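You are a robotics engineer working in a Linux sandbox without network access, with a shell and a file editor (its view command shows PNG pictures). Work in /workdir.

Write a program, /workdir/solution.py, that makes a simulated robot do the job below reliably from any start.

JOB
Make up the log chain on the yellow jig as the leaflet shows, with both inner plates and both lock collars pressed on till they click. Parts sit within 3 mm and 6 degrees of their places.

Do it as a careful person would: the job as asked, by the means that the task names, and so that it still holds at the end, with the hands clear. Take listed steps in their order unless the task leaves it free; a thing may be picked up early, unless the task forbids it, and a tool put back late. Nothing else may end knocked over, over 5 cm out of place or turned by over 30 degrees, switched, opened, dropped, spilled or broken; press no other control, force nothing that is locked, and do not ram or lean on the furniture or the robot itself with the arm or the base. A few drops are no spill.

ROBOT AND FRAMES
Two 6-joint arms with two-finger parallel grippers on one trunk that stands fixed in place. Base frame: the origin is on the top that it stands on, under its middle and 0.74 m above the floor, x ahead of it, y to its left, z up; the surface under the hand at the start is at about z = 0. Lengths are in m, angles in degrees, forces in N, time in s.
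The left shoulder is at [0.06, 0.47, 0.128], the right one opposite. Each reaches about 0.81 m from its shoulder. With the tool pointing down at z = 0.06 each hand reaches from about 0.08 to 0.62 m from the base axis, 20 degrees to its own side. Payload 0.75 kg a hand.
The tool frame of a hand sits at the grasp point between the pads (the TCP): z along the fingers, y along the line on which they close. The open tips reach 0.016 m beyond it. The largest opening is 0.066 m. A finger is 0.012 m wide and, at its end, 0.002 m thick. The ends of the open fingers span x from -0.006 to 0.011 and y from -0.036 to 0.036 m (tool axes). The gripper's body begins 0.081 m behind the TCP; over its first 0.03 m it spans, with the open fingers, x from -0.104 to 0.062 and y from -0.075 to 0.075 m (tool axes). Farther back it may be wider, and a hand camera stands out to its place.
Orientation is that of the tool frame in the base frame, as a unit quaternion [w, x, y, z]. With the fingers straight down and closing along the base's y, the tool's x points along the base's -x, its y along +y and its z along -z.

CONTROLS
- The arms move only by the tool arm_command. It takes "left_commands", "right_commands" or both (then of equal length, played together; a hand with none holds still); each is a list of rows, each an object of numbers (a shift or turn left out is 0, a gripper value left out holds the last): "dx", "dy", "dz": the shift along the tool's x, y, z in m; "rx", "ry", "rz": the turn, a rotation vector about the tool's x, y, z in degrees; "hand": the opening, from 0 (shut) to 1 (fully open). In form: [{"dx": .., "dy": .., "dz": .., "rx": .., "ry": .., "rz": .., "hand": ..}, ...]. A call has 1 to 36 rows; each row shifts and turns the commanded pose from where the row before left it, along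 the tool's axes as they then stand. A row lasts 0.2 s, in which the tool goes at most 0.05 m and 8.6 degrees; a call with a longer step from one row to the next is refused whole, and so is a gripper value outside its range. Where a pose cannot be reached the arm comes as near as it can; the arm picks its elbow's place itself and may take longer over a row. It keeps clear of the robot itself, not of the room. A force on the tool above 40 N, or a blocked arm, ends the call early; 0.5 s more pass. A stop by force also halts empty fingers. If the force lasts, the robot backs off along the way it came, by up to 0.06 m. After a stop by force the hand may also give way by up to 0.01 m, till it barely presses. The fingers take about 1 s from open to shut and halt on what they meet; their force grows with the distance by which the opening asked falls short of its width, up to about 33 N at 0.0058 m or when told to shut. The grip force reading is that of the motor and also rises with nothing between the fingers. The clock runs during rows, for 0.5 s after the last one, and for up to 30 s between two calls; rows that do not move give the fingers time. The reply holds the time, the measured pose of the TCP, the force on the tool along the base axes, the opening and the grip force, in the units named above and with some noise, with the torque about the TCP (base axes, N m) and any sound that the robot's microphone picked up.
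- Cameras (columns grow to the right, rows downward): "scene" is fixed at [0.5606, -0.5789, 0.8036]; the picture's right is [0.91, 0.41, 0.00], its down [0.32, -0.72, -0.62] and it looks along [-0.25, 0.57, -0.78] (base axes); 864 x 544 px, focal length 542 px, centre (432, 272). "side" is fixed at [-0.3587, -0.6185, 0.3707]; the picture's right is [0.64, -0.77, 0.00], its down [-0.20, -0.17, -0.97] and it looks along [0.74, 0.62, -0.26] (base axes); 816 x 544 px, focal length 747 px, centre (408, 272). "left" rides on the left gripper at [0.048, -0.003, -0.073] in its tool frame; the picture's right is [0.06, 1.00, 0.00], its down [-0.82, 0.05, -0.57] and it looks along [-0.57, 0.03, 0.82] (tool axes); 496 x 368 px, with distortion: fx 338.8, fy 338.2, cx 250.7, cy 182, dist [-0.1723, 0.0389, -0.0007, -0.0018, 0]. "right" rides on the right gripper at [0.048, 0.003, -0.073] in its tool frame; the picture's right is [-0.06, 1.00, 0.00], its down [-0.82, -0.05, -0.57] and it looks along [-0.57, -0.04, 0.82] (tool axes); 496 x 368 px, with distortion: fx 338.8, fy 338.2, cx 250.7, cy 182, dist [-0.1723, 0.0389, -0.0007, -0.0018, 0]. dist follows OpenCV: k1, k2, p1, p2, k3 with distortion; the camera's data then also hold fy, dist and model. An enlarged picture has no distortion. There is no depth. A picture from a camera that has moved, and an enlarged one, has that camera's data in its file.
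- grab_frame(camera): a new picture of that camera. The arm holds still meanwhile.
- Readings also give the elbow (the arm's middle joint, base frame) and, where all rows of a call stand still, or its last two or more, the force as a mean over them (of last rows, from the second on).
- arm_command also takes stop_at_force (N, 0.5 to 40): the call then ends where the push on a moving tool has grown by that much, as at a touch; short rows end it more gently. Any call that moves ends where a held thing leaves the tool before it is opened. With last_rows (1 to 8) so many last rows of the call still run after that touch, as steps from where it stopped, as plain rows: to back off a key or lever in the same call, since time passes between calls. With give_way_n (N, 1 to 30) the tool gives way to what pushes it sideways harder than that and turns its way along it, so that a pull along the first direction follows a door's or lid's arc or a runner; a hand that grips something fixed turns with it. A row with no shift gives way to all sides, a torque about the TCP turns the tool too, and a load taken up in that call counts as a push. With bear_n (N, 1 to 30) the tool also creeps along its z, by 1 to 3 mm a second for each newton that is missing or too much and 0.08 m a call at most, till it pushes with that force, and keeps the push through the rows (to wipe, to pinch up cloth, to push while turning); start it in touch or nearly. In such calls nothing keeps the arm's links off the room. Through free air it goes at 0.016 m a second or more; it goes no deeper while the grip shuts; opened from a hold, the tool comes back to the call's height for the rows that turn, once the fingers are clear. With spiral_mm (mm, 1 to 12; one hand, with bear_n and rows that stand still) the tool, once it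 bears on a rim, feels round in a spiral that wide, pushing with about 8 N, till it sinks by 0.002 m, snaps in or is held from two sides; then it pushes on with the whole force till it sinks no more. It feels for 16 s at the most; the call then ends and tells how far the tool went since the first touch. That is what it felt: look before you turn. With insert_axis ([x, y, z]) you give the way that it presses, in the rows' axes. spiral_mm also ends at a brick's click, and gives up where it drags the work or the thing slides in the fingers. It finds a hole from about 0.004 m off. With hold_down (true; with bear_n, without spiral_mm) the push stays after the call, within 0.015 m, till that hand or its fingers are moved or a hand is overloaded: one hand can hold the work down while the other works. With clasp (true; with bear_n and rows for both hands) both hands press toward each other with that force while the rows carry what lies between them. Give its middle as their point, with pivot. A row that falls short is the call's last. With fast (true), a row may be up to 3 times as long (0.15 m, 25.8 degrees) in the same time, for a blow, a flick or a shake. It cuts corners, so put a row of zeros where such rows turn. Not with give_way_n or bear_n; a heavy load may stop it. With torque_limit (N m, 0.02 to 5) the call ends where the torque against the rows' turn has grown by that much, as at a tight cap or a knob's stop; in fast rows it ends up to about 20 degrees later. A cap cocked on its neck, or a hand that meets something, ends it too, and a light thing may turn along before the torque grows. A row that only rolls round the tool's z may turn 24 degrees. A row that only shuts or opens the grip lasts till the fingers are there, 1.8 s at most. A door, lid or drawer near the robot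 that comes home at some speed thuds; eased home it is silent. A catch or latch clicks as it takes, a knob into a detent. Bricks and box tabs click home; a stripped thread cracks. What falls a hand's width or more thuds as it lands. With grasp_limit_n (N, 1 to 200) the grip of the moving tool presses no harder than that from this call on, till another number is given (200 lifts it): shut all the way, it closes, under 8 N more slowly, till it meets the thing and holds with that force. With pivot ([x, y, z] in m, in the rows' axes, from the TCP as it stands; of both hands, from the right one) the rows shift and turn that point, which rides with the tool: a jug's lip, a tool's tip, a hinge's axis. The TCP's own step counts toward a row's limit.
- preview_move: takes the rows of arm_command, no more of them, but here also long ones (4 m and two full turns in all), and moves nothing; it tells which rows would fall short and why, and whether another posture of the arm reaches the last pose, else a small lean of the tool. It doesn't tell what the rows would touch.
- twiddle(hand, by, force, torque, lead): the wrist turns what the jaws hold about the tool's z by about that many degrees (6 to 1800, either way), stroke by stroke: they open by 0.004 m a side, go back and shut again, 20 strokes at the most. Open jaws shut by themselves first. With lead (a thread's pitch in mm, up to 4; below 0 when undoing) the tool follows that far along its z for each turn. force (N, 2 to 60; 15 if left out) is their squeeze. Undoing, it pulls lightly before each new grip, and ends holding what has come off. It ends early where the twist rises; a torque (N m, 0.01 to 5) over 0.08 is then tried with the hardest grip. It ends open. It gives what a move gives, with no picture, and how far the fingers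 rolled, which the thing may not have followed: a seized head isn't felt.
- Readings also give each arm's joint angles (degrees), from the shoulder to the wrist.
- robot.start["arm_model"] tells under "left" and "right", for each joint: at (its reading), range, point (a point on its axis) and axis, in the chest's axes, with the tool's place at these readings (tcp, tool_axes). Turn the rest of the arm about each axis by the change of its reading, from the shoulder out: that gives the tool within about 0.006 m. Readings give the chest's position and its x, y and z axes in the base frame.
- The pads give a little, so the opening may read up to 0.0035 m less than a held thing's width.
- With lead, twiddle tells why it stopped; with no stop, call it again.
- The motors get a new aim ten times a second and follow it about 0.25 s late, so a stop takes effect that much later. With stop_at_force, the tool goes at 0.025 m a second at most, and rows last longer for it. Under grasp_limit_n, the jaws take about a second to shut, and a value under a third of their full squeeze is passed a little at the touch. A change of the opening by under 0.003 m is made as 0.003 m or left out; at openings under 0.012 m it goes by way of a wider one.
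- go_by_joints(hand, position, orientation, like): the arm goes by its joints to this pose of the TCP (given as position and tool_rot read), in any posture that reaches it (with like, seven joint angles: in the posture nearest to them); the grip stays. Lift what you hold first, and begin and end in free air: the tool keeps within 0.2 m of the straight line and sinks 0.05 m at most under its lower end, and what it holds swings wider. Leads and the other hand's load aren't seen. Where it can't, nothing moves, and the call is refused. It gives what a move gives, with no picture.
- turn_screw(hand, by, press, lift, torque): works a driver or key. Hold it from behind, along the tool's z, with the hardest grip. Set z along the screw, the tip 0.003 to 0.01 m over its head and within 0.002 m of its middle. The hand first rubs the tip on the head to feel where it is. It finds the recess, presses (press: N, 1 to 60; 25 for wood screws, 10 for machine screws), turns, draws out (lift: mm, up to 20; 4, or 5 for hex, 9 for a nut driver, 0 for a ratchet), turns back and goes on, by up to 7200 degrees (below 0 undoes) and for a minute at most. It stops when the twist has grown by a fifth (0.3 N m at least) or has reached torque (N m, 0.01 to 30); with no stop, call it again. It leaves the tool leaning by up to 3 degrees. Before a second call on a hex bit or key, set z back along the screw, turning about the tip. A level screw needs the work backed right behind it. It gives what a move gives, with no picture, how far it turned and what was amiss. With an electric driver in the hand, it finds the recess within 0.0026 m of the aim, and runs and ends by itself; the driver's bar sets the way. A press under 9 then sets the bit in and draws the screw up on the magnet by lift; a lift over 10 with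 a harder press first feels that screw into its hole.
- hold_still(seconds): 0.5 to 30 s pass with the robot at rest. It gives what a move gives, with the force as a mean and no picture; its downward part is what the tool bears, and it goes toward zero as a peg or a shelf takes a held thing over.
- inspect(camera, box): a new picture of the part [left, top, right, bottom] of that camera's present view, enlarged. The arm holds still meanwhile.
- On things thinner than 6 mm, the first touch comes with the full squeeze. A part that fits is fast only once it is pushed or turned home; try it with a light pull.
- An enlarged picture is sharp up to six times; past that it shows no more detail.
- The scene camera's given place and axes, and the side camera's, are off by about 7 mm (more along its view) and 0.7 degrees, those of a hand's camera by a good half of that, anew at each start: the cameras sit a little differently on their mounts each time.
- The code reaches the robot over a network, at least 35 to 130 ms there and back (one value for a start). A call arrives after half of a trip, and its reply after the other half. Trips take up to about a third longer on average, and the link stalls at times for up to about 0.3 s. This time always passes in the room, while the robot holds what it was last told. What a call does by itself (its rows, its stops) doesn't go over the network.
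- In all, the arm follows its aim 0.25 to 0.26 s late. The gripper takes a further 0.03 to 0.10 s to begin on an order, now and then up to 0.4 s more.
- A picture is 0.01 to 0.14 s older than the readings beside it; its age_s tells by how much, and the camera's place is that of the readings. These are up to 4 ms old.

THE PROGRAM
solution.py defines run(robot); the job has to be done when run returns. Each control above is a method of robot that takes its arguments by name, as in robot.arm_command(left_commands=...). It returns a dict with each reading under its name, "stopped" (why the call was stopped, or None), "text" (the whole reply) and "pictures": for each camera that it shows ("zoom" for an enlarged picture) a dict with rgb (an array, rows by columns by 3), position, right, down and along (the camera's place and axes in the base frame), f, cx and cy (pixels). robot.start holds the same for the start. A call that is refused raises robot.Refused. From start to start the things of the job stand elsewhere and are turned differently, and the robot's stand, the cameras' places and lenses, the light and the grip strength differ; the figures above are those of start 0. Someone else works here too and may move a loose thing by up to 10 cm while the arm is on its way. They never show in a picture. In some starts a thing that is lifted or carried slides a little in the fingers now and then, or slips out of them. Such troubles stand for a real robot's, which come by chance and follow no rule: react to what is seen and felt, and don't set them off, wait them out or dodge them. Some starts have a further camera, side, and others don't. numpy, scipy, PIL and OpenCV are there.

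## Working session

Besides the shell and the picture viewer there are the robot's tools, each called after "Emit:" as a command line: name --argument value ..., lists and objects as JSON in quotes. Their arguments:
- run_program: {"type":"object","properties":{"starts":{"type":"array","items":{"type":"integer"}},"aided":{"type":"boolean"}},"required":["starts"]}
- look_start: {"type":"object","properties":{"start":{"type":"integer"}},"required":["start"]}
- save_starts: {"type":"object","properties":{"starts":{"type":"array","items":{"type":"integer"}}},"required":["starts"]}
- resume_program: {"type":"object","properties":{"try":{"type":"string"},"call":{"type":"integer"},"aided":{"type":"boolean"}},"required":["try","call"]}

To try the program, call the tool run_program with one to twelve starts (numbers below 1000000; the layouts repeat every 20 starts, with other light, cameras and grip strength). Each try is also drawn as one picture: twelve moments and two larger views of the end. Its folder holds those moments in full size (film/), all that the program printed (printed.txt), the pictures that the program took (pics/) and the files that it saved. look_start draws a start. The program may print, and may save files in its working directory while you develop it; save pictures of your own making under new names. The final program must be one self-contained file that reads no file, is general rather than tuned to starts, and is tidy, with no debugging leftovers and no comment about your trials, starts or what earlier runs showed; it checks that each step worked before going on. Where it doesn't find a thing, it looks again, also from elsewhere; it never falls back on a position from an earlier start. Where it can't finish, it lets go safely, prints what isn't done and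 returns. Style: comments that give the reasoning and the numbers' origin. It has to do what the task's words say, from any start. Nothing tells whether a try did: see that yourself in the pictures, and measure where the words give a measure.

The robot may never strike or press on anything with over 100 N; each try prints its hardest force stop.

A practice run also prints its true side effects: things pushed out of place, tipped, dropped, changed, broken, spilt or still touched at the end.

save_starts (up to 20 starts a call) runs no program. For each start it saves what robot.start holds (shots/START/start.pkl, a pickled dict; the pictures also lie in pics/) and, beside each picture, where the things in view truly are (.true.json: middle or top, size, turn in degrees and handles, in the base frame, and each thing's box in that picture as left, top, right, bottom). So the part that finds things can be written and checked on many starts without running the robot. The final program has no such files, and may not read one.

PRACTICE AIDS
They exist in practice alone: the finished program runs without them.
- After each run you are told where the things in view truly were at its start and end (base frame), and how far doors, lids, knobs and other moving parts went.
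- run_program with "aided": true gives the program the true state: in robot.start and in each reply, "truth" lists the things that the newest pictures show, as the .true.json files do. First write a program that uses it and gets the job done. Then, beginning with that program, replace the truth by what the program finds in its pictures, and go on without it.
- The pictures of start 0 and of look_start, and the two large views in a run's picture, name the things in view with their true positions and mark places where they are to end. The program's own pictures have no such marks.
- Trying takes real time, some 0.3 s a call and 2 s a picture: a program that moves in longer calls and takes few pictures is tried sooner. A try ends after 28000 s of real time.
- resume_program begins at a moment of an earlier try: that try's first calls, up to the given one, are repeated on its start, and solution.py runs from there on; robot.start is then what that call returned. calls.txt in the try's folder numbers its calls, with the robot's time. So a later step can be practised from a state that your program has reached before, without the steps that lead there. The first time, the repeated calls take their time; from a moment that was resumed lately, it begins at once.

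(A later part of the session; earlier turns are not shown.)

```bash
cd /workdir && cat src/e_arm.py
```

```text
class Setback(Exception):
    """A step didn't go as it should; the caller looks again and retries."""


class Lost(Setback):
    """A part is nowhere to be seen."""


class Blocked(Setback):
    """There is no free way to a pose."""


def camera_pose(picture):
    axes = np.column_stack([picture["right"], picture["down"], picture["along"]])
    return pose(np.array(picture["position"]) * 1000, nearest_rotation(axes))


def photograph(robot, camera, box, at, table):
    """An enlarged view of a box. Wood alone gives a grain of about 0.6; from 1 on the camera's
    own begins to drown the edges of dark parts, so up to four pictures are averaged."""
    def take():
        return robot.inspect(camera=camera, box=box.astype(int).ravel().tolist())["pictures"]["zoom"]

    first = take()
    more = [take()["rgb"] for _ in range(min(3, int((View(first, at).grain - 0.8) / 0.2)))]
    return View({**first, "rgb": np.mean([first["rgb"], *more], axis=0).round().astype(np.uint8)}, at, table)


def cautious(information, shift, degrees):
    """A fit's information, allowing for errors that the fit cannot know of."""
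    return np.linalg.inv(4 * np.linalg.inv(information + sureness(100, 30)) + np.linalg.inv(sureness(shift, degrees)))


def eased(start, end, pace=6):
    """Values from start to end, a row each: at most `pace` apart, slowly at first and last."""
    if abs(end - start) < 0.1:
        return [end]
    speeds = np.r_[0.5, np.ones(int(abs(end - start) / pace) + 1), 0.5, 0.2]
    return start + (end - start) * np.cumsum(speeds) / speeds.sum()


FOOT = 105                               # the radius of the plate that an arm stands on
RUN_UP = 24                              # mm above its goal from where an exact approach begins
LEANS = ((0, 0), (16, 0), (-16, 0), (0, 15), (0, -15), (32, 0), (-32, 0))


class Arm:
    """One arm with its hand camera. Poses are true ones over the table; joint
    angles are those that the motors read."""

    # What the readings leave out: where the arm's foot stands, an offset in each
    # joint (the waist's is part of the foot's) and how the camera sits on the hand.
    DOUBT = np.r_[40, 40, 8, np.array([0.7, 0.7, 5, 0.01, 1.2, 1.2, 4, 3, 2]) * DEG, [4] * 3, [0.4 * DEG] * 3]
    # The controller keeps the waist from turning over 76.5 degrees towards the trunk.
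    INWARD = 74 * DEG
    # How far friction lets each joint trail its aim.
    FRICTION = np.array([0.25, 0.65, 0.35, 0.12, 0.15, 0.35]) * DEG
    # N mm for each radian that a joint is kept off its aim, from the readings when pressing on the table.
    STIFFNESS = np.array([3, 4.2, 2.9, 1.2, 1.2, 0.5]) * 1000 / DEG

    def __init__(self, robot, side):
        self.robot, self.side = robot, side
        self.outward = 1 if side == "left" else -1
        self.linkage = Linkage(robot.start, side)
        self.take(robot.start)
        self.given_mount = inverse(self.linkage.tool(self.q)) @ camera_pose(robot.start["pictures"][side])
        self.sightings = []
        self.adopt(np.zeros(18))
        self.aim = self.q.copy()
        # In fine moves the aim is off by the sag, by the friction on the way down and by what experience adds.
        self.drag, self.bias = np.zeros(6), np.zeros(6)
        self.held, self.hold, self.in_hand = None, None, None     # a part, by what, and its pose in the tool frame
        self.misfits = 0                     # setbacks since it was taken
        self.table, self.parked, self.clicked, self.shaken = None, False, False, False
        # Room for the lag before each joint's end. The shoulder leans back little
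        # farther than over its own foot, and the elbow is never straight.
        self.low, self.high = self.linkage.low + 4 * DEG, self.linkage.high - 3 * DEG
        self.low[1:5] = np.array([-14, 30, -75, 25]) * DEG
        self.high[3] = 75 * DEG
        self.low[0], self.high[0] = sorted((-self.outward * self.INWARD, self.outward * 45 * DEG))

    # ---- readings and calibration

    def take(self, reply):
        """Joint angles from all readings: the tool's place is finer than the angles' 0.1 degrees."""
        def reading(name):
            return np.array(reply[f"{self.side}_{name}"])

        q = self.linkage.angles(reading("joint angles"))
        tool = self.linkage.tool(q)
        misses = np.r_[reading("position") * 1000 - tool[:3, 3],
                       turn_of(quaternion_matrix(reading("tool_rot")) @ tool[:3, :3].T), np.zeros(6)]
        noise = np.r_[[0.1] * 3, [0.08 * DEG] * 3, [0.05 * DEG] * 6]
        slopes = np.vstack([self.linkage.jacobian(q), np.eye(6)])
        self.q = q + np.linalg.lstsq(slopes / noise[:, None], misses / noise, rcond=None)[0]
        self.gap, self.squeeze = reading("gripper_width") * 1000, reading("grasp_force")
        self.force = reading("force")
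        self.reply = reply

    def adopt(self, errors):
        self.errors = errors
        shoulder = pose(self.linkage.shoulder)
        self.foot = shoulder @ pose(errors[:3], errors[3:6]) @ inverse(shoulder)
        self.offsets = errors[6:12]
        self.mount = self.given_mount @ pose(errors[12:15], errors[15:])

    def tool(self, q=None):
        return self.foot @ self.linkage.tool((self.q if q is None else q) + self.offsets)

    def joints(self, tool):
        """The joint angles for a pose of the tool, or None if it can't be had."""
        q = self.linkage.solve(inverse(self.foot) @ tool)
        if q is None:
            return None
        return q - self.offsets if self.allows(q - self.offsets) else None

    def allows(self, q, slack=0):
        """A wall may stand right beside the foot. The upper arm, leaning back towards it, keeps 25 mm off."""
        overhang = self.linkage.lengths[0] * math.sin(self.linkage.zeros[1] - q[1] - slack / 3) * math.sin(-self.outward * q[0])
        return overhang < FOOT - 25 and np.all(q > self.low - slack) and np.all(q < self.high + slack)

    def misses(self, errors):
        """How far from their known poses the things were seen, in standard deviations."""
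        self.adopt(errors)
        return np.array([root @ six((inverse(jig.pose) @ self.tool(q) if jig else np.eye(4)) @ self.mount @ seen)
                         for q, jig, seen, root in self.sightings])

    def learn(self, view, seen_at, information, jig=None):
        """Refit the errors with one more sighting: of the jig or, without one, of
        the fingers, whose frame is the tool's."""
        trust = cautious(information, 0.5, 0.12) if jig else cautious(information, 0.1, 0.3)
        self.sightings.append((self.q, jig, inverse(view.pose) @ seen_at, np.linalg.cholesky(trust).T))
        self.calibrate()

    def calibrate(self):
        errors = self.errors
        for _ in range(4):
            now = self.misses(errors)
            slopes = np.stack([self.misses(errors + step) - now
                               for step in np.diag(self.DOUBT) * 1e-3], axis=-1) * 1e3
            weight = 1 / np.sqrt(1 + np.sum(now ** 2, axis=1) / 30)
            slopes = np.vstack([(slopes * weight[:, None, None]).reshape(-1, 18), np.eye(18)])
            misses = np.r_[(now * weight[:, None]).ravel(), errors / self.DOUBT]
            errors = errors - np.linalg.lstsq(slopes, misses, rcond=None)[0] * self.DOUBT
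        self.adopt(errors)

    # ---- pictures

    def look(self, points=None):
        """A picture, enlarged to take in the given points."""
        box = np.array([[0, 0], [496, 368]])
        if points is not None:
            local = carry(inverse(self.tool() @ self.mount), points)
            flat = local[:, :2] / np.maximum(local[:, 2:], 1)
            # The lens draws a point at radius r in by about 1 / (1 + 0.17 r^2).
            pixels = flat / (1 + 0.17 * np.minimum(np.sum(flat ** 2, axis=1, keepdims=True), 1.5)) * 338 + (250, 183)
            box = np.array([np.clip(pixels.min(axis=0) - 10, 0, box[1] - 90), np.clip(pixels.max(axis=0) + 10, 90, box[1])])
        view = photograph(self.robot, self.side, box, self.tool() @ self.mount, self.table)
        view.blinds = hand_at(self.tool(), self.gap)[:1]
        return view

    # ---- motion

    def sag(self, q):
        """The aim that makes up for the arm's weight: about 1.25 degrees in the
        shoulder at half a metre's reach, and 0.6 in the elbow under a level forearm."""
        fore = math.sin(q[1] + q[2])
        return np.array([0, -0.75 * (math.sin(q[1]) + fore), -0.6 * fore, 0, 0, 0]) * DEG

    def command(self, rows, **how):
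        try:
            self.take(self.robot.arm_command(**{self.side + "_commands": rows}, **how))
        except self.robot.Refused as refusal:
            self.regain_aim()
            raise Setback(f"a move was refused: {refusal}")
        self.parked = False
        self.clicked |= any(sound in str(self.reply.get("heard")) for sound in ("snap", "click"))
        trouble = self.reply["stopped"] or next(
            (line for line in self.reply["text"].splitlines() if "out of reach" in line or "leant on" in line), None)
        if trouble:
            self.regain_aim()
            self.shaken = True
            raise Setback(trouble)

    def send(self, aims, gap=None):
        """One row for each aim, or more where a row would be too long."""
        rows, last = [], self.aim
        for aim in aims:
            step = six(inverse(self.linkage.tool(last)) @ self.linkage.tool(aim))
            count = 1 + int(max(np.linalg.norm(step[:3]) / 46, np.linalg.norm(step[3:]) / (8.2 * DEG)))
            tools = [self.linkage.tool(q) for q in np.linspace(last, aim, count + 1)]
            for before, after in zip(tools, tools[1:]):
                step = six(inverse(before) @ after) / np.repeat((1000, DEG), 3)
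                rows.append(dict(zip(("dx", "dy", "dz", "rx", "ry", "rz"), step.tolist())))
            last = aim
        if gap is not None:
            rows[0]["hand"] = min(gap / OPENING, 1)
        for i in range(0, len(rows), 36):
            self.command(rows[i:i + 36])
        self.aim = last

    def set_gap(self, gap):
        """Open or shut the fingers. The second row covers the gripper's late start."""
        self.command([{"hand": min(gap / OPENING, 1)}, {}])

    def regain_aim(self):
        """Rows are steps from the commanded pose, which is unknown at first and
        after a stop; a move by joints to where the tool is sets it anew."""
        self.aim = self.q + self.sag(self.q)
        tool = self.linkage.tool(self.aim)
        vector = turn_of(tool)
        angle = np.linalg.norm(vector)
        try:
            self.take(self.robot.go_by_joints(
                hand=self.side, position=(tool[:3, 3] / 1000).tolist(), like=list(self.reply[self.side + "_joint angles"]),
                orientation=[math.cos(angle / 2), *(unit(vector) * math.sin(angle / 2)).tolist()]))
        except self.robot.Refused:
            self.aim = self.q.copy()

    def reachable(self, tool):
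        """Like joints(), without the margins kept in planning."""
        q = self.linkage.solve(inverse(self.foot) @ tool)
        if q is None or q[2] - self.offsets[2] < 24 * DEG:           # the controller stops the elbow at 19
            raise Setback("a pose was out of reach")
        return q - self.offsets

    def aims(self, tools, rising=False):
        """The aims that lead the tool through these poses. On the way up the
        pitching joints trail on their other side, and the rest stand still."""
        drag = self.drag * (0, -1, -1, 0, -1, 0) if rising else self.drag
        return [q + self.sag(q) + drag + self.bias for q in map(self.reachable, tools)]

    def bodies(self, q=None, gap=None):
        """The hand and what it holds."""
        tool = self.tool(q)
        held = [Body(self.held.shape, tool @ self.in_hand)] if self.held else []
        return hand_at(tool, self.gap if gap is None else gap) + held

    def has_dropped(self):
        """The pads give by up to 3.5 mm; if the fingers have shut farther, they have lost their hold."""
        return self.held is not None and self.gap < self.hold.width - 5

    def above(self, q, height):
        """Joint angles that put the lowest point of hand and load so high, as
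        nearly straight above where q has them as the arm can."""
        tool = self.tool(q)
        rise = height - lowest(self.bodies(q))
        outward = unit((tool[:3, 3] - self.linkage.shoulder) * (1, 1, 0))
        for shift in sorted(range(-120, 130, 6), key=abs) if rise > 1 else ():
            higher = self.joints(pose(Z * rise + outward * shift) @ tool)
            if higher is not None:
                return higher
        return q

    def travel(self, goal, room, gap=None, floor=20):
        """Go to these joint angles by the lowest arch that clears everything, if
        need be drawing the hand in or swinging it away from the trunk or the wall on the way."""
        least = min(lowest(self.bodies(q)) for q in (self.q, goal))
        widest = max(self.gap, gap or 0)
        detours = [np.array([swing * self.outward, -tuck, 1.2 * tuck, 0, -0.2 * tuck, 0]) * DEG
                   for tuck, swing in ((0, 0), (15, 0), (0, 15), (0, -15), (30, 0), (15, 30), (0, -30))]
        for detour, height in itertools.product(detours, np.arange(max(least, floor), 300, 12)):
            ends = [self.above(q, height) for q in (self.q, goal)]
            # The wrist does its rolling in the middle, where there is the most room.
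            middle = [np.r_[(np.mean(ends, axis=0) + detour)[:5], end[5]] for end in ends] if detour.any() else []
            if self.is_free([ends[0], *middle, ends[1]], room, widest):
                self.glide([self.q, ends[0], *middle, ends[1], goal], gap)
                # An aim that was set while something pushed on the arm is set once more in free air.
                if self.shaken:
                    self.shaken = False
                    self.regain_aim()
                return
        raise Blocked("there is no free way")

    def is_free(self, corners, room, gap):
        """Under way the tool may be 14 mm off its path; near the path's ends, where it is slow, less."""
        path = np.vstack([np.linspace(start, end, 2 + int(np.abs(end - start).max() / (2 * DEG)))
                          for start, end in zip(corners, corners[1:])])
        places = np.array([self.tool(q)[:3, 3] for q in path])
        needed = np.minimum(*[room.clearance(self.bodies(path[i], gap)) - 2 + 0.5 * np.linalg.norm(places - places[i], axis=1)
                              for i in (0, -1)])
        return all(room.clearance(self.bodies(q, gap), 14) >= min(need, 14) and self.allows(q, 3 * DEG)
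                   for q, need in zip(path[1:], needed[1:]))

    def glide(self, corners, gap=None):
        """Run along a polyline of joint angles, easing in and out and slowing at its corners."""
        aims = []
        for start, end in zip(corners, corners[1:]):
            step = six(inverse(self.linkage.tool(start)) @ self.linkage.tool(end))
            rows = max(np.linalg.norm(step[:3]) / 42, np.linalg.norm(step[3:]) / (7.6 * DEG), abs(end[5] - start[5]) / (9 * DEG))
            if rows > 0.05:
                speeds = np.r_[0.4, np.ones(math.ceil(rows - 0.5)), 0.4]
                aims += [q + self.sag(q) for q in start + np.outer(np.cumsum(speeds) / speeds.sum(), end - start)]
        self.send(aims + [corners[-1] + self.sag(corners[-1])], gap)
        self.bias = np.zeros(6)

    def miss(self, goal, points):
        """How far sideways these points of the tool frame are from where the goal would put them."""
        return np.linalg.norm((carry(self.tool(), points) - carry(goal, points))[:, :2], axis=1).max()

    def settle(self, goal, points, tolerance, tries=5, shaft=0):
        """Bring the tool nearer to a pose than friction lets it stop by itself. Coming
        always from above and from the same side, each joint lags by the same amount,
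        which the next try makes up for. The last `shaft` mm are straight down."""
        outward = (goal[:3, 3] - self.linkage.shoulder) * (1, 1, 0)
        # The waist sticks within 0.3 degrees and the shoulder within up to 1 (9 mm), either way.
        away = Z * RUN_UP + np.cross(Z, outward) * 1.1 * DEG
        up = [pose(Z * shaft + away * share) @ goal for share in (0, 0.5, 1)[0 if shaft else 1:]]
        down = [pose(Z * shaft + away * share) @ goal for share in (0.75, 0.45, 0.22, 0.08, 0)]
        down += [lifted(goal, height) for height in eased(shaft, 0)]
        q = self.reachable(goal)
        self.drag = self.FRICTION * np.tanh((q - self.reachable(up[-1])) / (0.3 * DEG))
        for attempt in range(tries):
            self.send(self.aims(up, rising=True) + self.aims(down))
            miss, high = self.miss(goal, points), self.tool()[2, 3] - goal[2, 3]
            good = miss < tolerance + 0.1 * attempt and abs(high) < 2
            if not good or tries == 1:
                # A small miss is partly chance. No joint needs over 2 degrees unless something is in the way.
                self.bias = np.clip(self.bias + (q - self.q) * (1 if miss > 1.5 else 0.7), -2 * DEG, 2 * DEG)
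            if good:
                break
        return miss

    def lower(self, start, goal):
        """Go straight down from start to goal and return how short it has stayed."""
        self.send(self.aims(lifted(goal, height) for height in eased(start[2, 3] - goal[2, 3], 0)))
        # A shoulder that reverses on the way sticks for up to 15 mm. Free air reads under 4 N.
        for _ in range(5):
            if self.short_of(goal) < 2 or self.force[2] > 4:
                break
            self.bias += (self.reachable(goal) - self.q) * (0, 1, 1, 0, 1, 0) * min(1, 5 / self.short_of(goal))
            self.send(self.aims([goal]))
        # The rest is tried by aiming deeper, till a push stands out from the friction.
        for deeper in (1, 2, 3):
            if self.short_of(goal) < 0.5 or self.force[2] > 8:
                break
            self.send(self.aims([lifted(goal, -deeper)]))
        return self.short_of(goal)

    def short_of(self, goal):
        return self.tool()[2, 3] - goal[2, 3]

    def pushing(self, force):
        """What to add to an aim for the fingertips to push with this force. Just aiming
        farther would bend the softest joints, and so push in another direction."""
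        tool, points, axes = self.linkage.chain(self.q + self.offsets)
        return np.cross(axes, carry(tool, PINCH) - points) @ force / self.STIFFNESS

    def press(self, goal):
        """Push down ever harder until a click is heard. The reading grows by up to 5 N a step
        and the controller stops the arm at 40 N, so the last step begins under 34 N."""
        aim = self.aims([goal])[0]
        for force in range(9, 40, 3):
            if not self.clicked and self.force[2] < 34:
                self.send([aim + self.pushing(-Z * force)])

    def wiggle(self, goal, radius, push=0):
        """Circle round a pose and come back to it, so that a bevel finds its hole. The joints' friction
        swallows about 1.5 mm of the radius, and a sideways push of 2 N or so makes up for the part's."""
        ring = [turn(Z * 40 * DEG * i) @ X * radius * share for i, share in enumerate(np.r_[0.5, np.ones(10), 0.6, 0.3, 0])]
        aims = self.aims(pose(shift) @ goal for shift in ring)
        self.send([aim - self.drag * (1, 0, 0, 1, 1, 1) + self.pushing(shift / 2 - Z * push) for aim, shift in zip(aims, ring)])

    def wipe(self, shift, height):
        """Draw along what the fingertips rest on, bearing on it as it sinks, and come up by so much."""
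        def rows(way, count):
            return [dict(zip(("dx", "dy", "dz"), (way @ self.tool()[:3, :3] / count / 1000).tolist()))] * count

        self.command([{}] * 3 + rows(shift, math.ceil(np.linalg.norm(shift) / 2.5)), bear_n=5)
        self.command(rows(Z * height, math.ceil(height / 12)))
        self.regain_aim()

    def rise(self, height):
        """Go straight up from where the tool is or, at the end of the arm's reach, as straight as it can."""
        start = self.tool()
        try:
            aims = self.aims((lifted(start, height - rest) for rest in eased(height, 0, 12)), rising=True)
        except Setback:
            return self.glide([self.q, self.above(self.q, lowest(self.bodies()) + height)])
        self.send(aims)

    def stations(self, point, distance, sight):
        """Joint angles from which the camera sees a point so far away, `sight`
        degrees from the tool's axis (the fingertips are at 26), and the tool's lean."""
        ray = turn(-Y * sight * DEG) @ Z
        for (pitch, roll), yaw in itertools.product(LEANS, range(0, 360, 20)):
            rotation = turn(Z * yaw * DEG) @ DOWN @ turn(np.array([roll, pitch, 0]) * DEG)
            q = self.joints(pose(point - rotation @ (self.mount[:3, 3] + ray * distance), rotation))
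            if q is not None:
                yield q, (pitch, roll)
```

View /workdir/tmp/a.png

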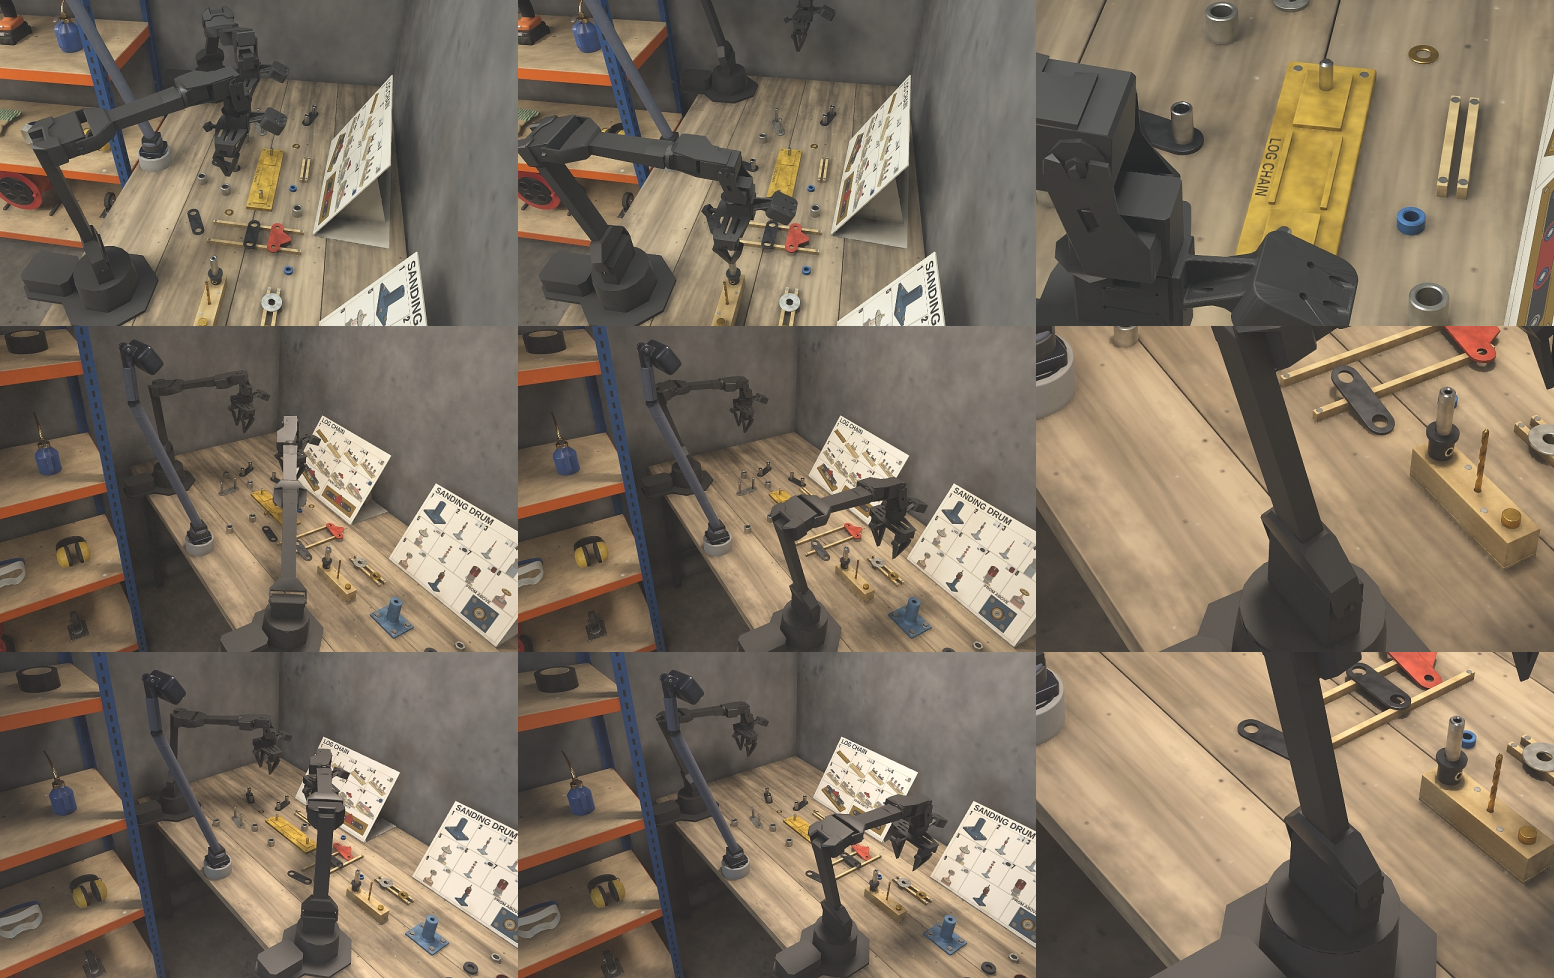

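```bash
cd /workdir && cat src/b_vision.py
```

```text
class Shape:
    """A rigid thing in its own frame: convex solids with upright round holes
    (to tell what hides what) and the edges that a picture shows of it."""

    def __init__(self):
        self.solids, self.tubes = [], []
        self.points, self.tangents = np.empty((0, 3)), np.empty((0, 3))
        self.corners = np.empty((0, 3))

    def solid(self, corners, holes=()):
        planes = np.unique(ConvexHull(corners).equations.round(4), axis=0)
        middle = corners.mean(axis=0)
        self.solids.append((planes, holes, corners, middle, np.linalg.norm(corners - middle, axis=1).max()))
        self.corners = np.vstack([self.corners, corners])
        self.reach = np.linalg.norm(self.corners, axis=1).max()
        return self

    def edge(self, line):
        """Sample a polyline about every mm; short ones more densely."""
        line = np.asarray(line, float)
        steps = np.diff(line, axis=0)
        run = np.r_[0, np.cumsum(np.linalg.norm(steps, axis=1))]
        count = max(round(run[-1]), min(48, round(3 * run[-1])))
        at = (np.arange(count) + 0.5) / count * run[-1]
        i = np.searchsorted(run, at) - 1
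        self.points = np.vstack([self.points, line[i] + unit(steps[i]) * (at - run[i])[:, None]])
        self.tangents = np.vstack([self.tangents, unit(steps[i])])
        return self

    def loop(self, outline, z):
        return self.edge(raised(np.vstack([outline, outline[:1]]), z))

    def slab(self, outline, bottom, top, holes=()):
        self.solid(np.vstack([raised(outline, bottom), raised(outline, top)]), holes)
        for z in (bottom, top):
            self.loop(outline, z)
            for x, y, radius in holes:
                self.loop(circle(x, y, radius), z)
        return self

    def turned(self, x, radius, bottom, top, bevel, foot_bevel=0, bore=0, bore_bevel=0):
        """A pin or ring round the upright line through (x, 0)."""
        rims = [(radius, bottom + foot_bevel), (radius, top - bevel), (radius - bevel, top)]
        self.solid(np.vstack([raised(circle(x, 0, r, 20), z) for r, z in rims]), [(x, 0, bore)] if bore else ())
        if bore:
            rims += [(bore + bore_bevel, top), (bore, top - bore_bevel), (bore, bottom + bore_bevel)]
        for r, z in rims:
            self.loop(circle(x, 0, r), z)
        self.tubes.append((x, radius, bottom + foot_bevel, top - bevel))
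        return self

    def cloud(self):
        """Points over the shape, for judging clearance: corners, edges and the flanks of round pieces."""
        flanks = [raised(circle(x, 0, radius, 8), z) for x, radius, bottom, top in self.tubes
                  for z in np.arange(bottom, top, 6)]
        points = np.vstack([self.corners, self.points, *flanks])
        return points[np.unique((points // 3).astype(int), axis=0, return_index=True)[1]]

    def edges_from(self, eye):
        """Edge points and tangents, with the flanks of round pieces as seen from the eye."""
        points, tangents = [self.points], [self.tangents]
        for x, radius, bottom, top in self.tubes:
            away = eye[:2] - (x, 0)
            spread = math.acos(min(1, radius / max(np.linalg.norm(away), 1e-6)))
            heights = np.linspace(bottom, top, 26)[1:-1] if top - bottom > 5 else np.empty(0)
            for angle in (heading(away) - spread, heading(away) + spread):
                points.append(np.outer(heights, Z) + (x + radius * math.cos(angle), radius * math.sin(angle), 0))
                tangents.append(np.tile(Z, (len(heights), 1)))
        return np.vstack(points), np.vstack(tangents)

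    def hides(self, points, eye, margin=-0.08):
        """Which of the lines from the points to the eye pass through the shape.
        The solids are taken a hair smaller, so that none hides its own edges."""
        hidden = np.zeros(len(points), bool)
        rays = eye - points
        for planes, holes, _, middle, radius in self.solids:
            share = np.clip(np.sum((middle - points) * rays, axis=1) / np.sum(rays * rays, axis=1), 0, 1)
            near = np.flatnonzero(~hidden & (np.linalg.norm(points + share[:, None] * rays - middle, axis=1)
                                             < radius + max(margin, 0)))
            if not len(near):
                continue
            height = points[near] @ planes[:, :3].T + planes[:, 3] - margin
            slope = rays[near] @ planes[:, :3].T
            slope[np.abs(slope) < 1e-9] = 1e-9
            crossing = -height / slope
            enter = np.maximum(np.where(slope < 0, crossing, 0).max(axis=1), 0)
            leave = np.minimum(np.where(slope > 0, crossing, 1).min(axis=1), 1)
            hit = enter < leave
            for x, y, bore in holes:
                ends = [np.linalg.norm(points[near, :2] + t[:, None] * rays[near, :2] - (x, y), axis=1)
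                        for t in (enter, leave)]
                hit &= np.maximum(*ends) > bore - margin
            hidden[near[hit]] = True
        return hidden


def circle(x, y, radius, sides=48):
    angles = np.arange(sides) * 2 * math.pi / sides
    return np.c_[x + radius * np.cos(angles), y + radius * np.sin(angles)]


def rectangle(x0, x1, y0, y1):
    return np.array([[x0, y0], [x1, y0], [x1, y1], [x0, y1]], float)


def stadium(half_pitch, radius, sides=10):
    angles = np.linspace(-math.pi / 2, math.pi / 2, sides + 1)
    end = np.c_[half_pitch + radius * np.cos(angles), radius * np.sin(angles)]
    return np.vstack([end, -end])


def raised(outline, z):
    return np.c_[outline, np.full(len(outline), float(z))]


def sureness(shift, degrees):
    """The information matrix of a pose with these standard deviations."""
    return np.diag(1 / np.r_[np.ones(3) * shift, np.ones(3) * degrees * DEG] ** 2)


def level_sureness(shift, degrees):
    """The same for a thing that can only slide and turn on what it lies on."""
    return sureness([shift, shift, 0.01], [0.01, 0.01, degrees])


class Body:
    """A shape at a pose."""

    def __init__(self, shape, at):
        self.shape, self.pose = shape, at

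    def hides(self, points, eye, **how):
        back = inverse(self.pose)
        return self.shape.hides(carry(back, points), carry(back, eye), **how)

    def may_hide(self, other, eye):
        """Whether the balls round the two bodies overlap as seen from the eye."""
        rays = [body.pose[:3, 3] - eye for body in (self, other)]
        spread = sum(math.asin(min(1, body.shape.reach / np.linalg.norm(ray))) for body, ray in zip((self, other), rays))
        return spread > 90 * DEG or unit(rays[0]) @ unit(rays[1]) > math.cos(spread)

    def placed(self, points):
        return carry(self.pose, points)

    def distance(self, points, enough):
        """How far the nearest of the points is from the body (a little too low near its corners)."""
        local = carry(inverse(self.pose), points)
        return min((planes[:, :3] @ local.T + planes[:, 3:]).max(axis=0).min(initial=enough)
                   for planes, *_ in self.shape.solids)


class Room:
    """The bodies that a hand has to keep clear of."""

    def __init__(self, bodies):
        self.cloud = np.vstack([np.empty((0, 3)), *(body.placed(body.shape.cloud) for body in bodies)])
        self.planes, boxes = [], []
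        for body in bodies:
            for planes, _, corners, *_ in body.shape.solids:
                self.planes.append(planes @ inverse(body.pose))
                boxes.append([body.placed(corners).min(axis=0), body.placed(corners).max(axis=0)])
        self.boxes = np.reshape(boxes, (-1, 2, 3))

    def clearance(self, bodies, enough=20, floor=0.0):
        """What doesn't rise above the floor is left out: the fingertips may come down on that."""
        least = enough
        for body in bodies:
            points = body.placed(body.shape.cloud)
            low, high = points.min(axis=0) - max(least, 1), points.max(axis=0) + max(least, 1)
            low[2] = max(low[2], floor + 1.2)
            near = np.all((self.boxes[:, 0] < high) & (self.boxes[:, 1] > low), axis=1)
            for planes in itertools.compress(self.planes, near):
                least = min(least, (planes[:, :3] @ points.T + planes[:, 3:]).max(axis=0).min())
            if near.any():
                least = body.distance(self.cloud[np.all((self.cloud < high) & (self.cloud > low), axis=1)], least)
        return least


def lowest(bodies):
    return min(body.placed(body.shape.corners)[:, 2].min() for body in bodies)


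class View:
    """An undistorted picture and the pose of its camera (x right, y down, z along)."""

    def __init__(self, picture, at, table=None):
        self.rgb, self.pose = picture["rgb"], at
        self.table = table                   # the table's colour in this camera
        # Pixel centres lie at half numbers in the camera's data, at whole ones in the array.
        self.f, self.centre = picture["f"], np.array([picture["cx"], picture["cy"]]) - 0.5
        self.size = np.array(self.rgb.shape[1::-1])
        smooth = cv2.GaussianBlur(self.rgb.astype(np.float32), (0, 0), 0.7)
        self.gx = cv2.Sobel(smooth, cv2.CV_32F, 1, 0, scale=1 / 8)
        self.gy = cv2.Sobel(smooth, cv2.CV_32F, 0, 1, scale=1 / 8)
        # Most of a picture is flat, so the median gradient measures its grain.
        self.grain = max(float(np.median(np.linalg.norm(self.gx[::3, ::3], axis=2))), 0.5)
        self.blinds = []                     # bodies that only hide: the fingers
        self.claimed = np.zeros(self.rgb.shape[:2], np.float32)      # edges that are accounted for
        self.blurred = {}

    @property
    def eye(self):
        return self.pose[:3, 3]

    def project(self, points):
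        local = carry(inverse(self.pose), points)
        return local[..., :2] / np.maximum(local[..., 2:], 1) * self.f + self.centre

    def rays(self, pixels):
        flat = (np.asarray(pixels, float) - self.centre) / self.f
        return np.concatenate([flat, np.ones_like(flat[..., :1])], axis=-1) @ self.pose[:3, :3].T

    def on_level(self, pixels, z):
        rays = self.rays(pixels)
        return self.eye + rays * ((z - self.pose[2, 3]) / rays[..., 2:])

    def from_above(self, corner, size, z, step=1.0):
        """The picture laid on a level: an array indexed [x, y] from that corner on,
        and which of it the camera sees past the fingers."""
        first = carry(inverse(self.pose), [*corner, z])
        local = (first + step * np.arange(size[0])[:, None, None] * self.pose[0, :3]).astype(np.float32) \
            + (step * np.arange(size[1])[:, None] * self.pose[1, :3]).astype(np.float32)
        pixels = local[..., :2] / np.maximum(local[..., 2:], 1) * np.float32(self.f) + self.centre.astype(np.float32)
        free = np.ones(self.rgb.shape[:2], np.uint8)
        for blind in self.blinds:
            for _, _, corners, *_ in blind.shape.solids:
                outline = cv2.convexHull(self.project(blind.placed(corners)).astype(np.int32))
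                cv2.polylines(cv2.fillConvexPoly(free, outline, 0), [outline], True, 0, 5)
        if step not in self.blurred:
            fineness = step * self.f / np.linalg.norm(self.eye - self.on_level(self.centre, 0))
            self.blurred[step] = cv2.GaussianBlur(self.rgb, (0, 0), max(0.6, 0.5 * fineness)).astype(np.float32)
        return (cv2.remap(self.blurred[step], pixels, None, cv2.INTER_LINEAR, borderMode=cv2.BORDER_REPLICATE),
                cv2.remap(free, pixels, None, cv2.INTER_NEAREST) > 0)

    def footprint(self, area, margin=0):
        """The rectangle of an area that a hand's camera sees, without the far and slanting part."""
        corners = self.on_level(np.array([[0, 0], [1, 0], [1, 0.7], [0, 0.7]]) * self.size, 0)[:, :2]
        return np.clip([corners.min(axis=0) - margin, corners.max(axis=0) + margin], *area)

    def table_colour(self, area):
        image, seen = self.from_above(area[0], ((area[1] - area[0]) / 5).astype(int), 0, 5)
        return np.median(image[seen], axis=0)

    def holds(self, pixels, border=3):
        return np.all((pixels > border) & (pixels < self.size - 1 - border), axis=-1)

    def visible_edges(self, body, scene, spacing=5):
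        """Points of the body's edges that the camera can see, about so many pixels
        apart: in the body's frame, in the picture, their normals there, and what
        share they are of those that it would see with nothing in the way."""
        eye = self.eye
        own_eye = carry(inverse(body.pose), eye)
        points, tangents = body.shape.edges_from(own_eye)
        every = max(1, round(spacing * np.linalg.norm(own_eye) / self.f))
        points, tangents = points[::every], tangents[::every]
        facing = ~body.shape.hides(points, own_eye)
        world = body.placed(points)
        pixels = self.project(world)
        seen = np.flatnonzero(facing & self.holds(pixels))
        for other in scene:
            if other is not body and other.may_hide(body, eye):
                seen = seen[~other.hides(world[seen], eye)]
        for blind in self.blinds:
            seen = seen[~blind.hides(world[seen], eye, margin=0.6)]
        along = unit(self.project(carry(body.pose, points[seen] + 0.1 * tangents[seen])) - pixels[seen])
        return points[seen], pixels[seen], along[:, ::-1] * (1, -1), len(seen) / max(facing.sum(), 1)

    def contrast(self, pixels, normals, reach):
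        """How steeply the colour changes across an edge, in units of the grain,
        at each half pixel along its normal."""
        offsets = np.arange(-2 * reach, 2 * reach + 1) / 2
        along = normals[:, ::-1] * (-1, 1)
        line = pixels[:, None] + offsets[:, None] * normals[:, None]
        gx = gy = 0
        for shift in (-2, 0, 2):
            where = (line + shift * along[:, None]).astype(np.float32)
            gx = gx + cv2.remap(self.gx, where, None, cv2.INTER_CUBIC) / 3
            gy = gy + cv2.remap(self.gy, where, None, cv2.INTER_CUBIC) / 3
        across, lengthwise = (np.linalg.norm(gx * d[:, None, :1] + gy * d[:, None, 1:], axis=2)
                              for d in (normals, along))
        return offsets, across / self.grain, lengthwise / self.grain

    def edge_candidates(self, pixels, normals, reach):
        """For each point the four likeliest edges along its normal: offset and weight."""
        offsets, across, lengthwise = self.contrast(pixels, normals, reach)
        before, peak, after = across[:, :-2], across[:, 1:-1], across[:, 2:]
        found = (peak > before) & (peak >= after)
        where = offsets[1:-1] + 0.25 * (after - before) / np.maximum(2 * peak - before - after, 1e-6) * found
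        # An edge counts half at 2.5 grains, and less if it runs across the model's.
        strength = np.maximum(peak - 1.5 * lengthwise[:, 1:-1], 0) * found
        weight = strength ** 3 / (strength ** 3 + 2.5 ** 3)
        best = np.argsort(-weight * np.exp(-(where / reach) ** 2), axis=1)[:, :4]
        return np.take_along_axis(where, best, 1), np.take_along_axis(weight, best, 1)

    def support(self, body, scene):
        """The share of the body's visible edges that the picture shows, and the share that is visible."""
        _, pixels, normals, visible = self.visible_edges(body, scene)
        if len(pixels) < 8:
            return 0.0, 0.0
        where, weight = self.edge_candidates(pixels, normals, 3)
        hits = np.max(weight * np.exp(-0.5 * (where / 0.9) ** 2), axis=1)
        claimed = self.claimed[tuple(np.round(pixels).astype(int).T[::-1])]
        hits *= claimed == 0
        # The four directions count about alike, so long straight sides can't outvote the rest.
        directions = np.round(np.arctan2(*normals.T) / (45 * DEG)).astype(int) % 4
        counts = np.bincount(directions, np.where(claimed, claimed, 1), 4) + len(hits) / 100
        return float(np.average(np.bincount(directions, hits, 4) / counts, weights=counts ** 0.3)), visible

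    def claim(self, body, scene, weight=1.0):
        """Put the body's edges down to it. They speak for nothing else, and against it with this weight."""
        for x, y in np.round(self.visible_edges(body, scene, 1)[1]).astype(int).tolist():
            cv2.circle(self.claimed, (x, y), 2, weight, -1)

    def tinted(self, rgb, tint):
        """Which of these colours have the tint: ranges of red over green and of green
        over blue, as logarithms and taken against the table, which undoes the colour cast."""
        chroma = -np.diff(np.log(rgb + 8.0) - np.log(self.table + 8.0))
        return np.all((chroma > np.array(tint)[:, 0]) & (chroma < np.array(tint)[:, 1]), axis=-1) | (rgb[..., 1] > 245)

    def colours(self, points):
        return cv2.remap(self.rgb, self.project(points).astype(np.float32)[None], None, cv2.INTER_LINEAR)[0]


def fit(views, scene, free, used=None, reaches=(8, 3)):
    """Move what is free until the edges of the bodies in `used` (default: the
    scene) lie on the pictures'. `free` maps a body, or a view for its camera,
    to the information matrix of its present pose. Returns the information
    that the pictures alone gave, six rows for each of `free` in turn."""
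    start = {thing: thing.pose.copy() for thing in free}
    columns = {thing: slice(6 * i, 6 * i + 6) for i, thing in enumerate(free)}
    prior = block_diag(*free.values())
    gained = np.zeros_like(prior)
    for reach in reaches:
        found = []
        for view, body in itertools.product(views, scene if used is None else used):
            points, pixels, normals, _ = view.visible_edges(body, scene)
            if not len(points):
                continue
            to_camera = inverse(view.pose) @ body.pose
            local = carry(to_camera, points)
            pull = np.c_[normals, -np.sum(normals * local[:, :2], axis=1) / local[:, 2]] * view.f / local[:, 2:]
            slope = np.zeros((len(points), len(prior)))
            if view in free:
                slope[:, columns[view]] = -np.c_[pull, np.cross(local, pull)]
            if body in free:
                own = pull @ to_camera[:3, :3]
                slope[:, columns[body]] = np.c_[own, np.cross(points, own)]
            found.append((slope, *view.edge_candidates(pixels, normals, reach)))
        if not found:
            break
        slope, where, weight = map(np.vstack, zip(*found))
        drift = np.concatenate([six(inverse(start[thing]) @ thing.pose) for thing in free])
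        step = np.zeros(len(prior))
        # Each point is shared out among its candidates, ever more narrowly.
        for width in np.geomspace(reach / 2, max(0.6, reach / 8), 12):
            share = weight * np.exp(-0.5 * ((where - (slope @ step)[:, None]) / width) ** 2)
            share /= share.sum(axis=1, keepdims=True) + 0.25
            # Neighbouring points err together, so each counts as good to twice the width.
            share /= (2 * width) ** 2
            gained = slope.T @ (slope * share.sum(axis=1)[:, None])
            step = np.linalg.solve(gained + prior, slope.T @ np.sum(share * where, axis=1) - prior @ drift)
        for thing in free:
            thing.pose = thing.pose @ pose(step[columns[thing]][:3], step[columns[thing]][3:])
    return gained


class Sweep:
    """A search for shapes over a rectangle of the table, on a grid of the given step."""

    def __init__(self, view, area, step, margin):
        self.view, self.step, self.margin = view, step, math.ceil(margin / step)
        self.corner = area[0]
        self.size = np.ceil((area[1] - area[0]) / step).astype(int) + 1
        self.middle = np.r_[area.mean(axis=0), 0]
        self.fields = {}

    def field(self, z):
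        """The picture's edges laid on a level, as complex numbers of at most unit size
        at twice their normal's angle: those along a model's edge add up, others cancel."""
        if z not in self.fields:
            image, seen = self.view.from_above(self.corner - self.margin * self.step,
                                               self.size + 2 * self.margin, z, self.step)
            slopes = cv2.Sobel(image, cv2.CV_32F, 0, 1) + 1j * cv2.Sobel(image, cv2.CV_32F, 1, 0)
            field = np.einsum("ijk,ijk->ij", slopes, slopes)
            # An edge counts half where it is three times as steep as the wood's usual grain.
            usual = np.median(np.abs(field[seen][::3])) if seen.any() else 0
            self.fields[z] = (field / (np.abs(field) + 9 * usual + 10) * seen).astype(np.complex64)
        return self.fields[z]

    def match(self, kind, stance):
        """At each place of the grid, the share of the kind's edges that the picture shows."""
        shape = kind.shape
        eye = self.view.eye - self.middle
        points, tangents = shape.edges_from(carry(inverse(stance), eye))
        every = max(1, len(points) // 100)
        points, tangents = points[::every], tangents[::every]
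        seen = ~shape.hides(points, carry(inverse(stance), eye))
        points, tangents = carry(stance, points[seen]), tangents[seen] @ stance[:3, :3].T
        # Points slide along their line of sight on to a few levels.
        rays = (eye - points) / (eye - points)[:, 2:]
        levels = np.round(points[:, 2] / (4 * self.step)) * 4 * self.step
        cells = np.round((points + rays * (levels - points[:, 2])[:, None])[:, :2] / self.step).astype(int)
        along = unit((tangents - rays * tangents[:, 2:])[:, :2])
        weights = -(along @ (1, -1j)).astype(np.complex64) ** 2
        total = np.zeros(self.size, np.complex64)
        # With their mean taken off, the wood's parallel lines score nothing; nor would a rail's.
        weights -= weights.mean() * bool(kind.holds)
        for z, (i, j), weight in zip(levels, np.clip(cells + self.margin, 0, 2 * self.margin), weights):
            total += self.field(z)[i:i + self.size[0], j:j + self.size[1]] * weight
        return total.real / len(points)

    def candidates(self, kind, stances, count, jig):
        """The poses of the best matches that lie apart. Only over the jig can a thing lie higher than on it."""
        scores, which = np.zeros(self.size, np.float32), np.zeros(self.size, int)
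        cells = self.corner + self.step * np.stack(np.indices(self.size), axis=-1)
        over_jig = np.all(np.abs((cells - jig.pose[:2, 3]) @ jig.pose[:2, :2]) < jig.shape.corners[:, :2].max(axis=0) + 10, axis=-1)
        for i, stance in enumerate(stances):
            match = self.match(kind, stance) * (over_jig | (lowest([Body(kind.shape, stance)]) < 14))
            which[match > scores] = i
            scores = np.maximum(scores, match)
        if kind.tint:
            image, _ = self.view.from_above(self.corner, self.size, 8, self.step)
            near = cv2.blur(self.view.tinted(image, kind.tint).astype(np.float32), (int(2 * kind.radius / self.step),) * 2)
            scores *= np.minimum(near / 0.12, 1)
        for _ in range(count):
            i, j = np.unravel_index(scores.argmax(), scores.shape)
            if scores[i, j] < 0.2:
                return
            yield pose([*cells[i, j], 0]) @ stances[which[i, j]]
            scores[max(i - 5, 0):i + 6, max(j - 5, 0):j + 6] = 0
```

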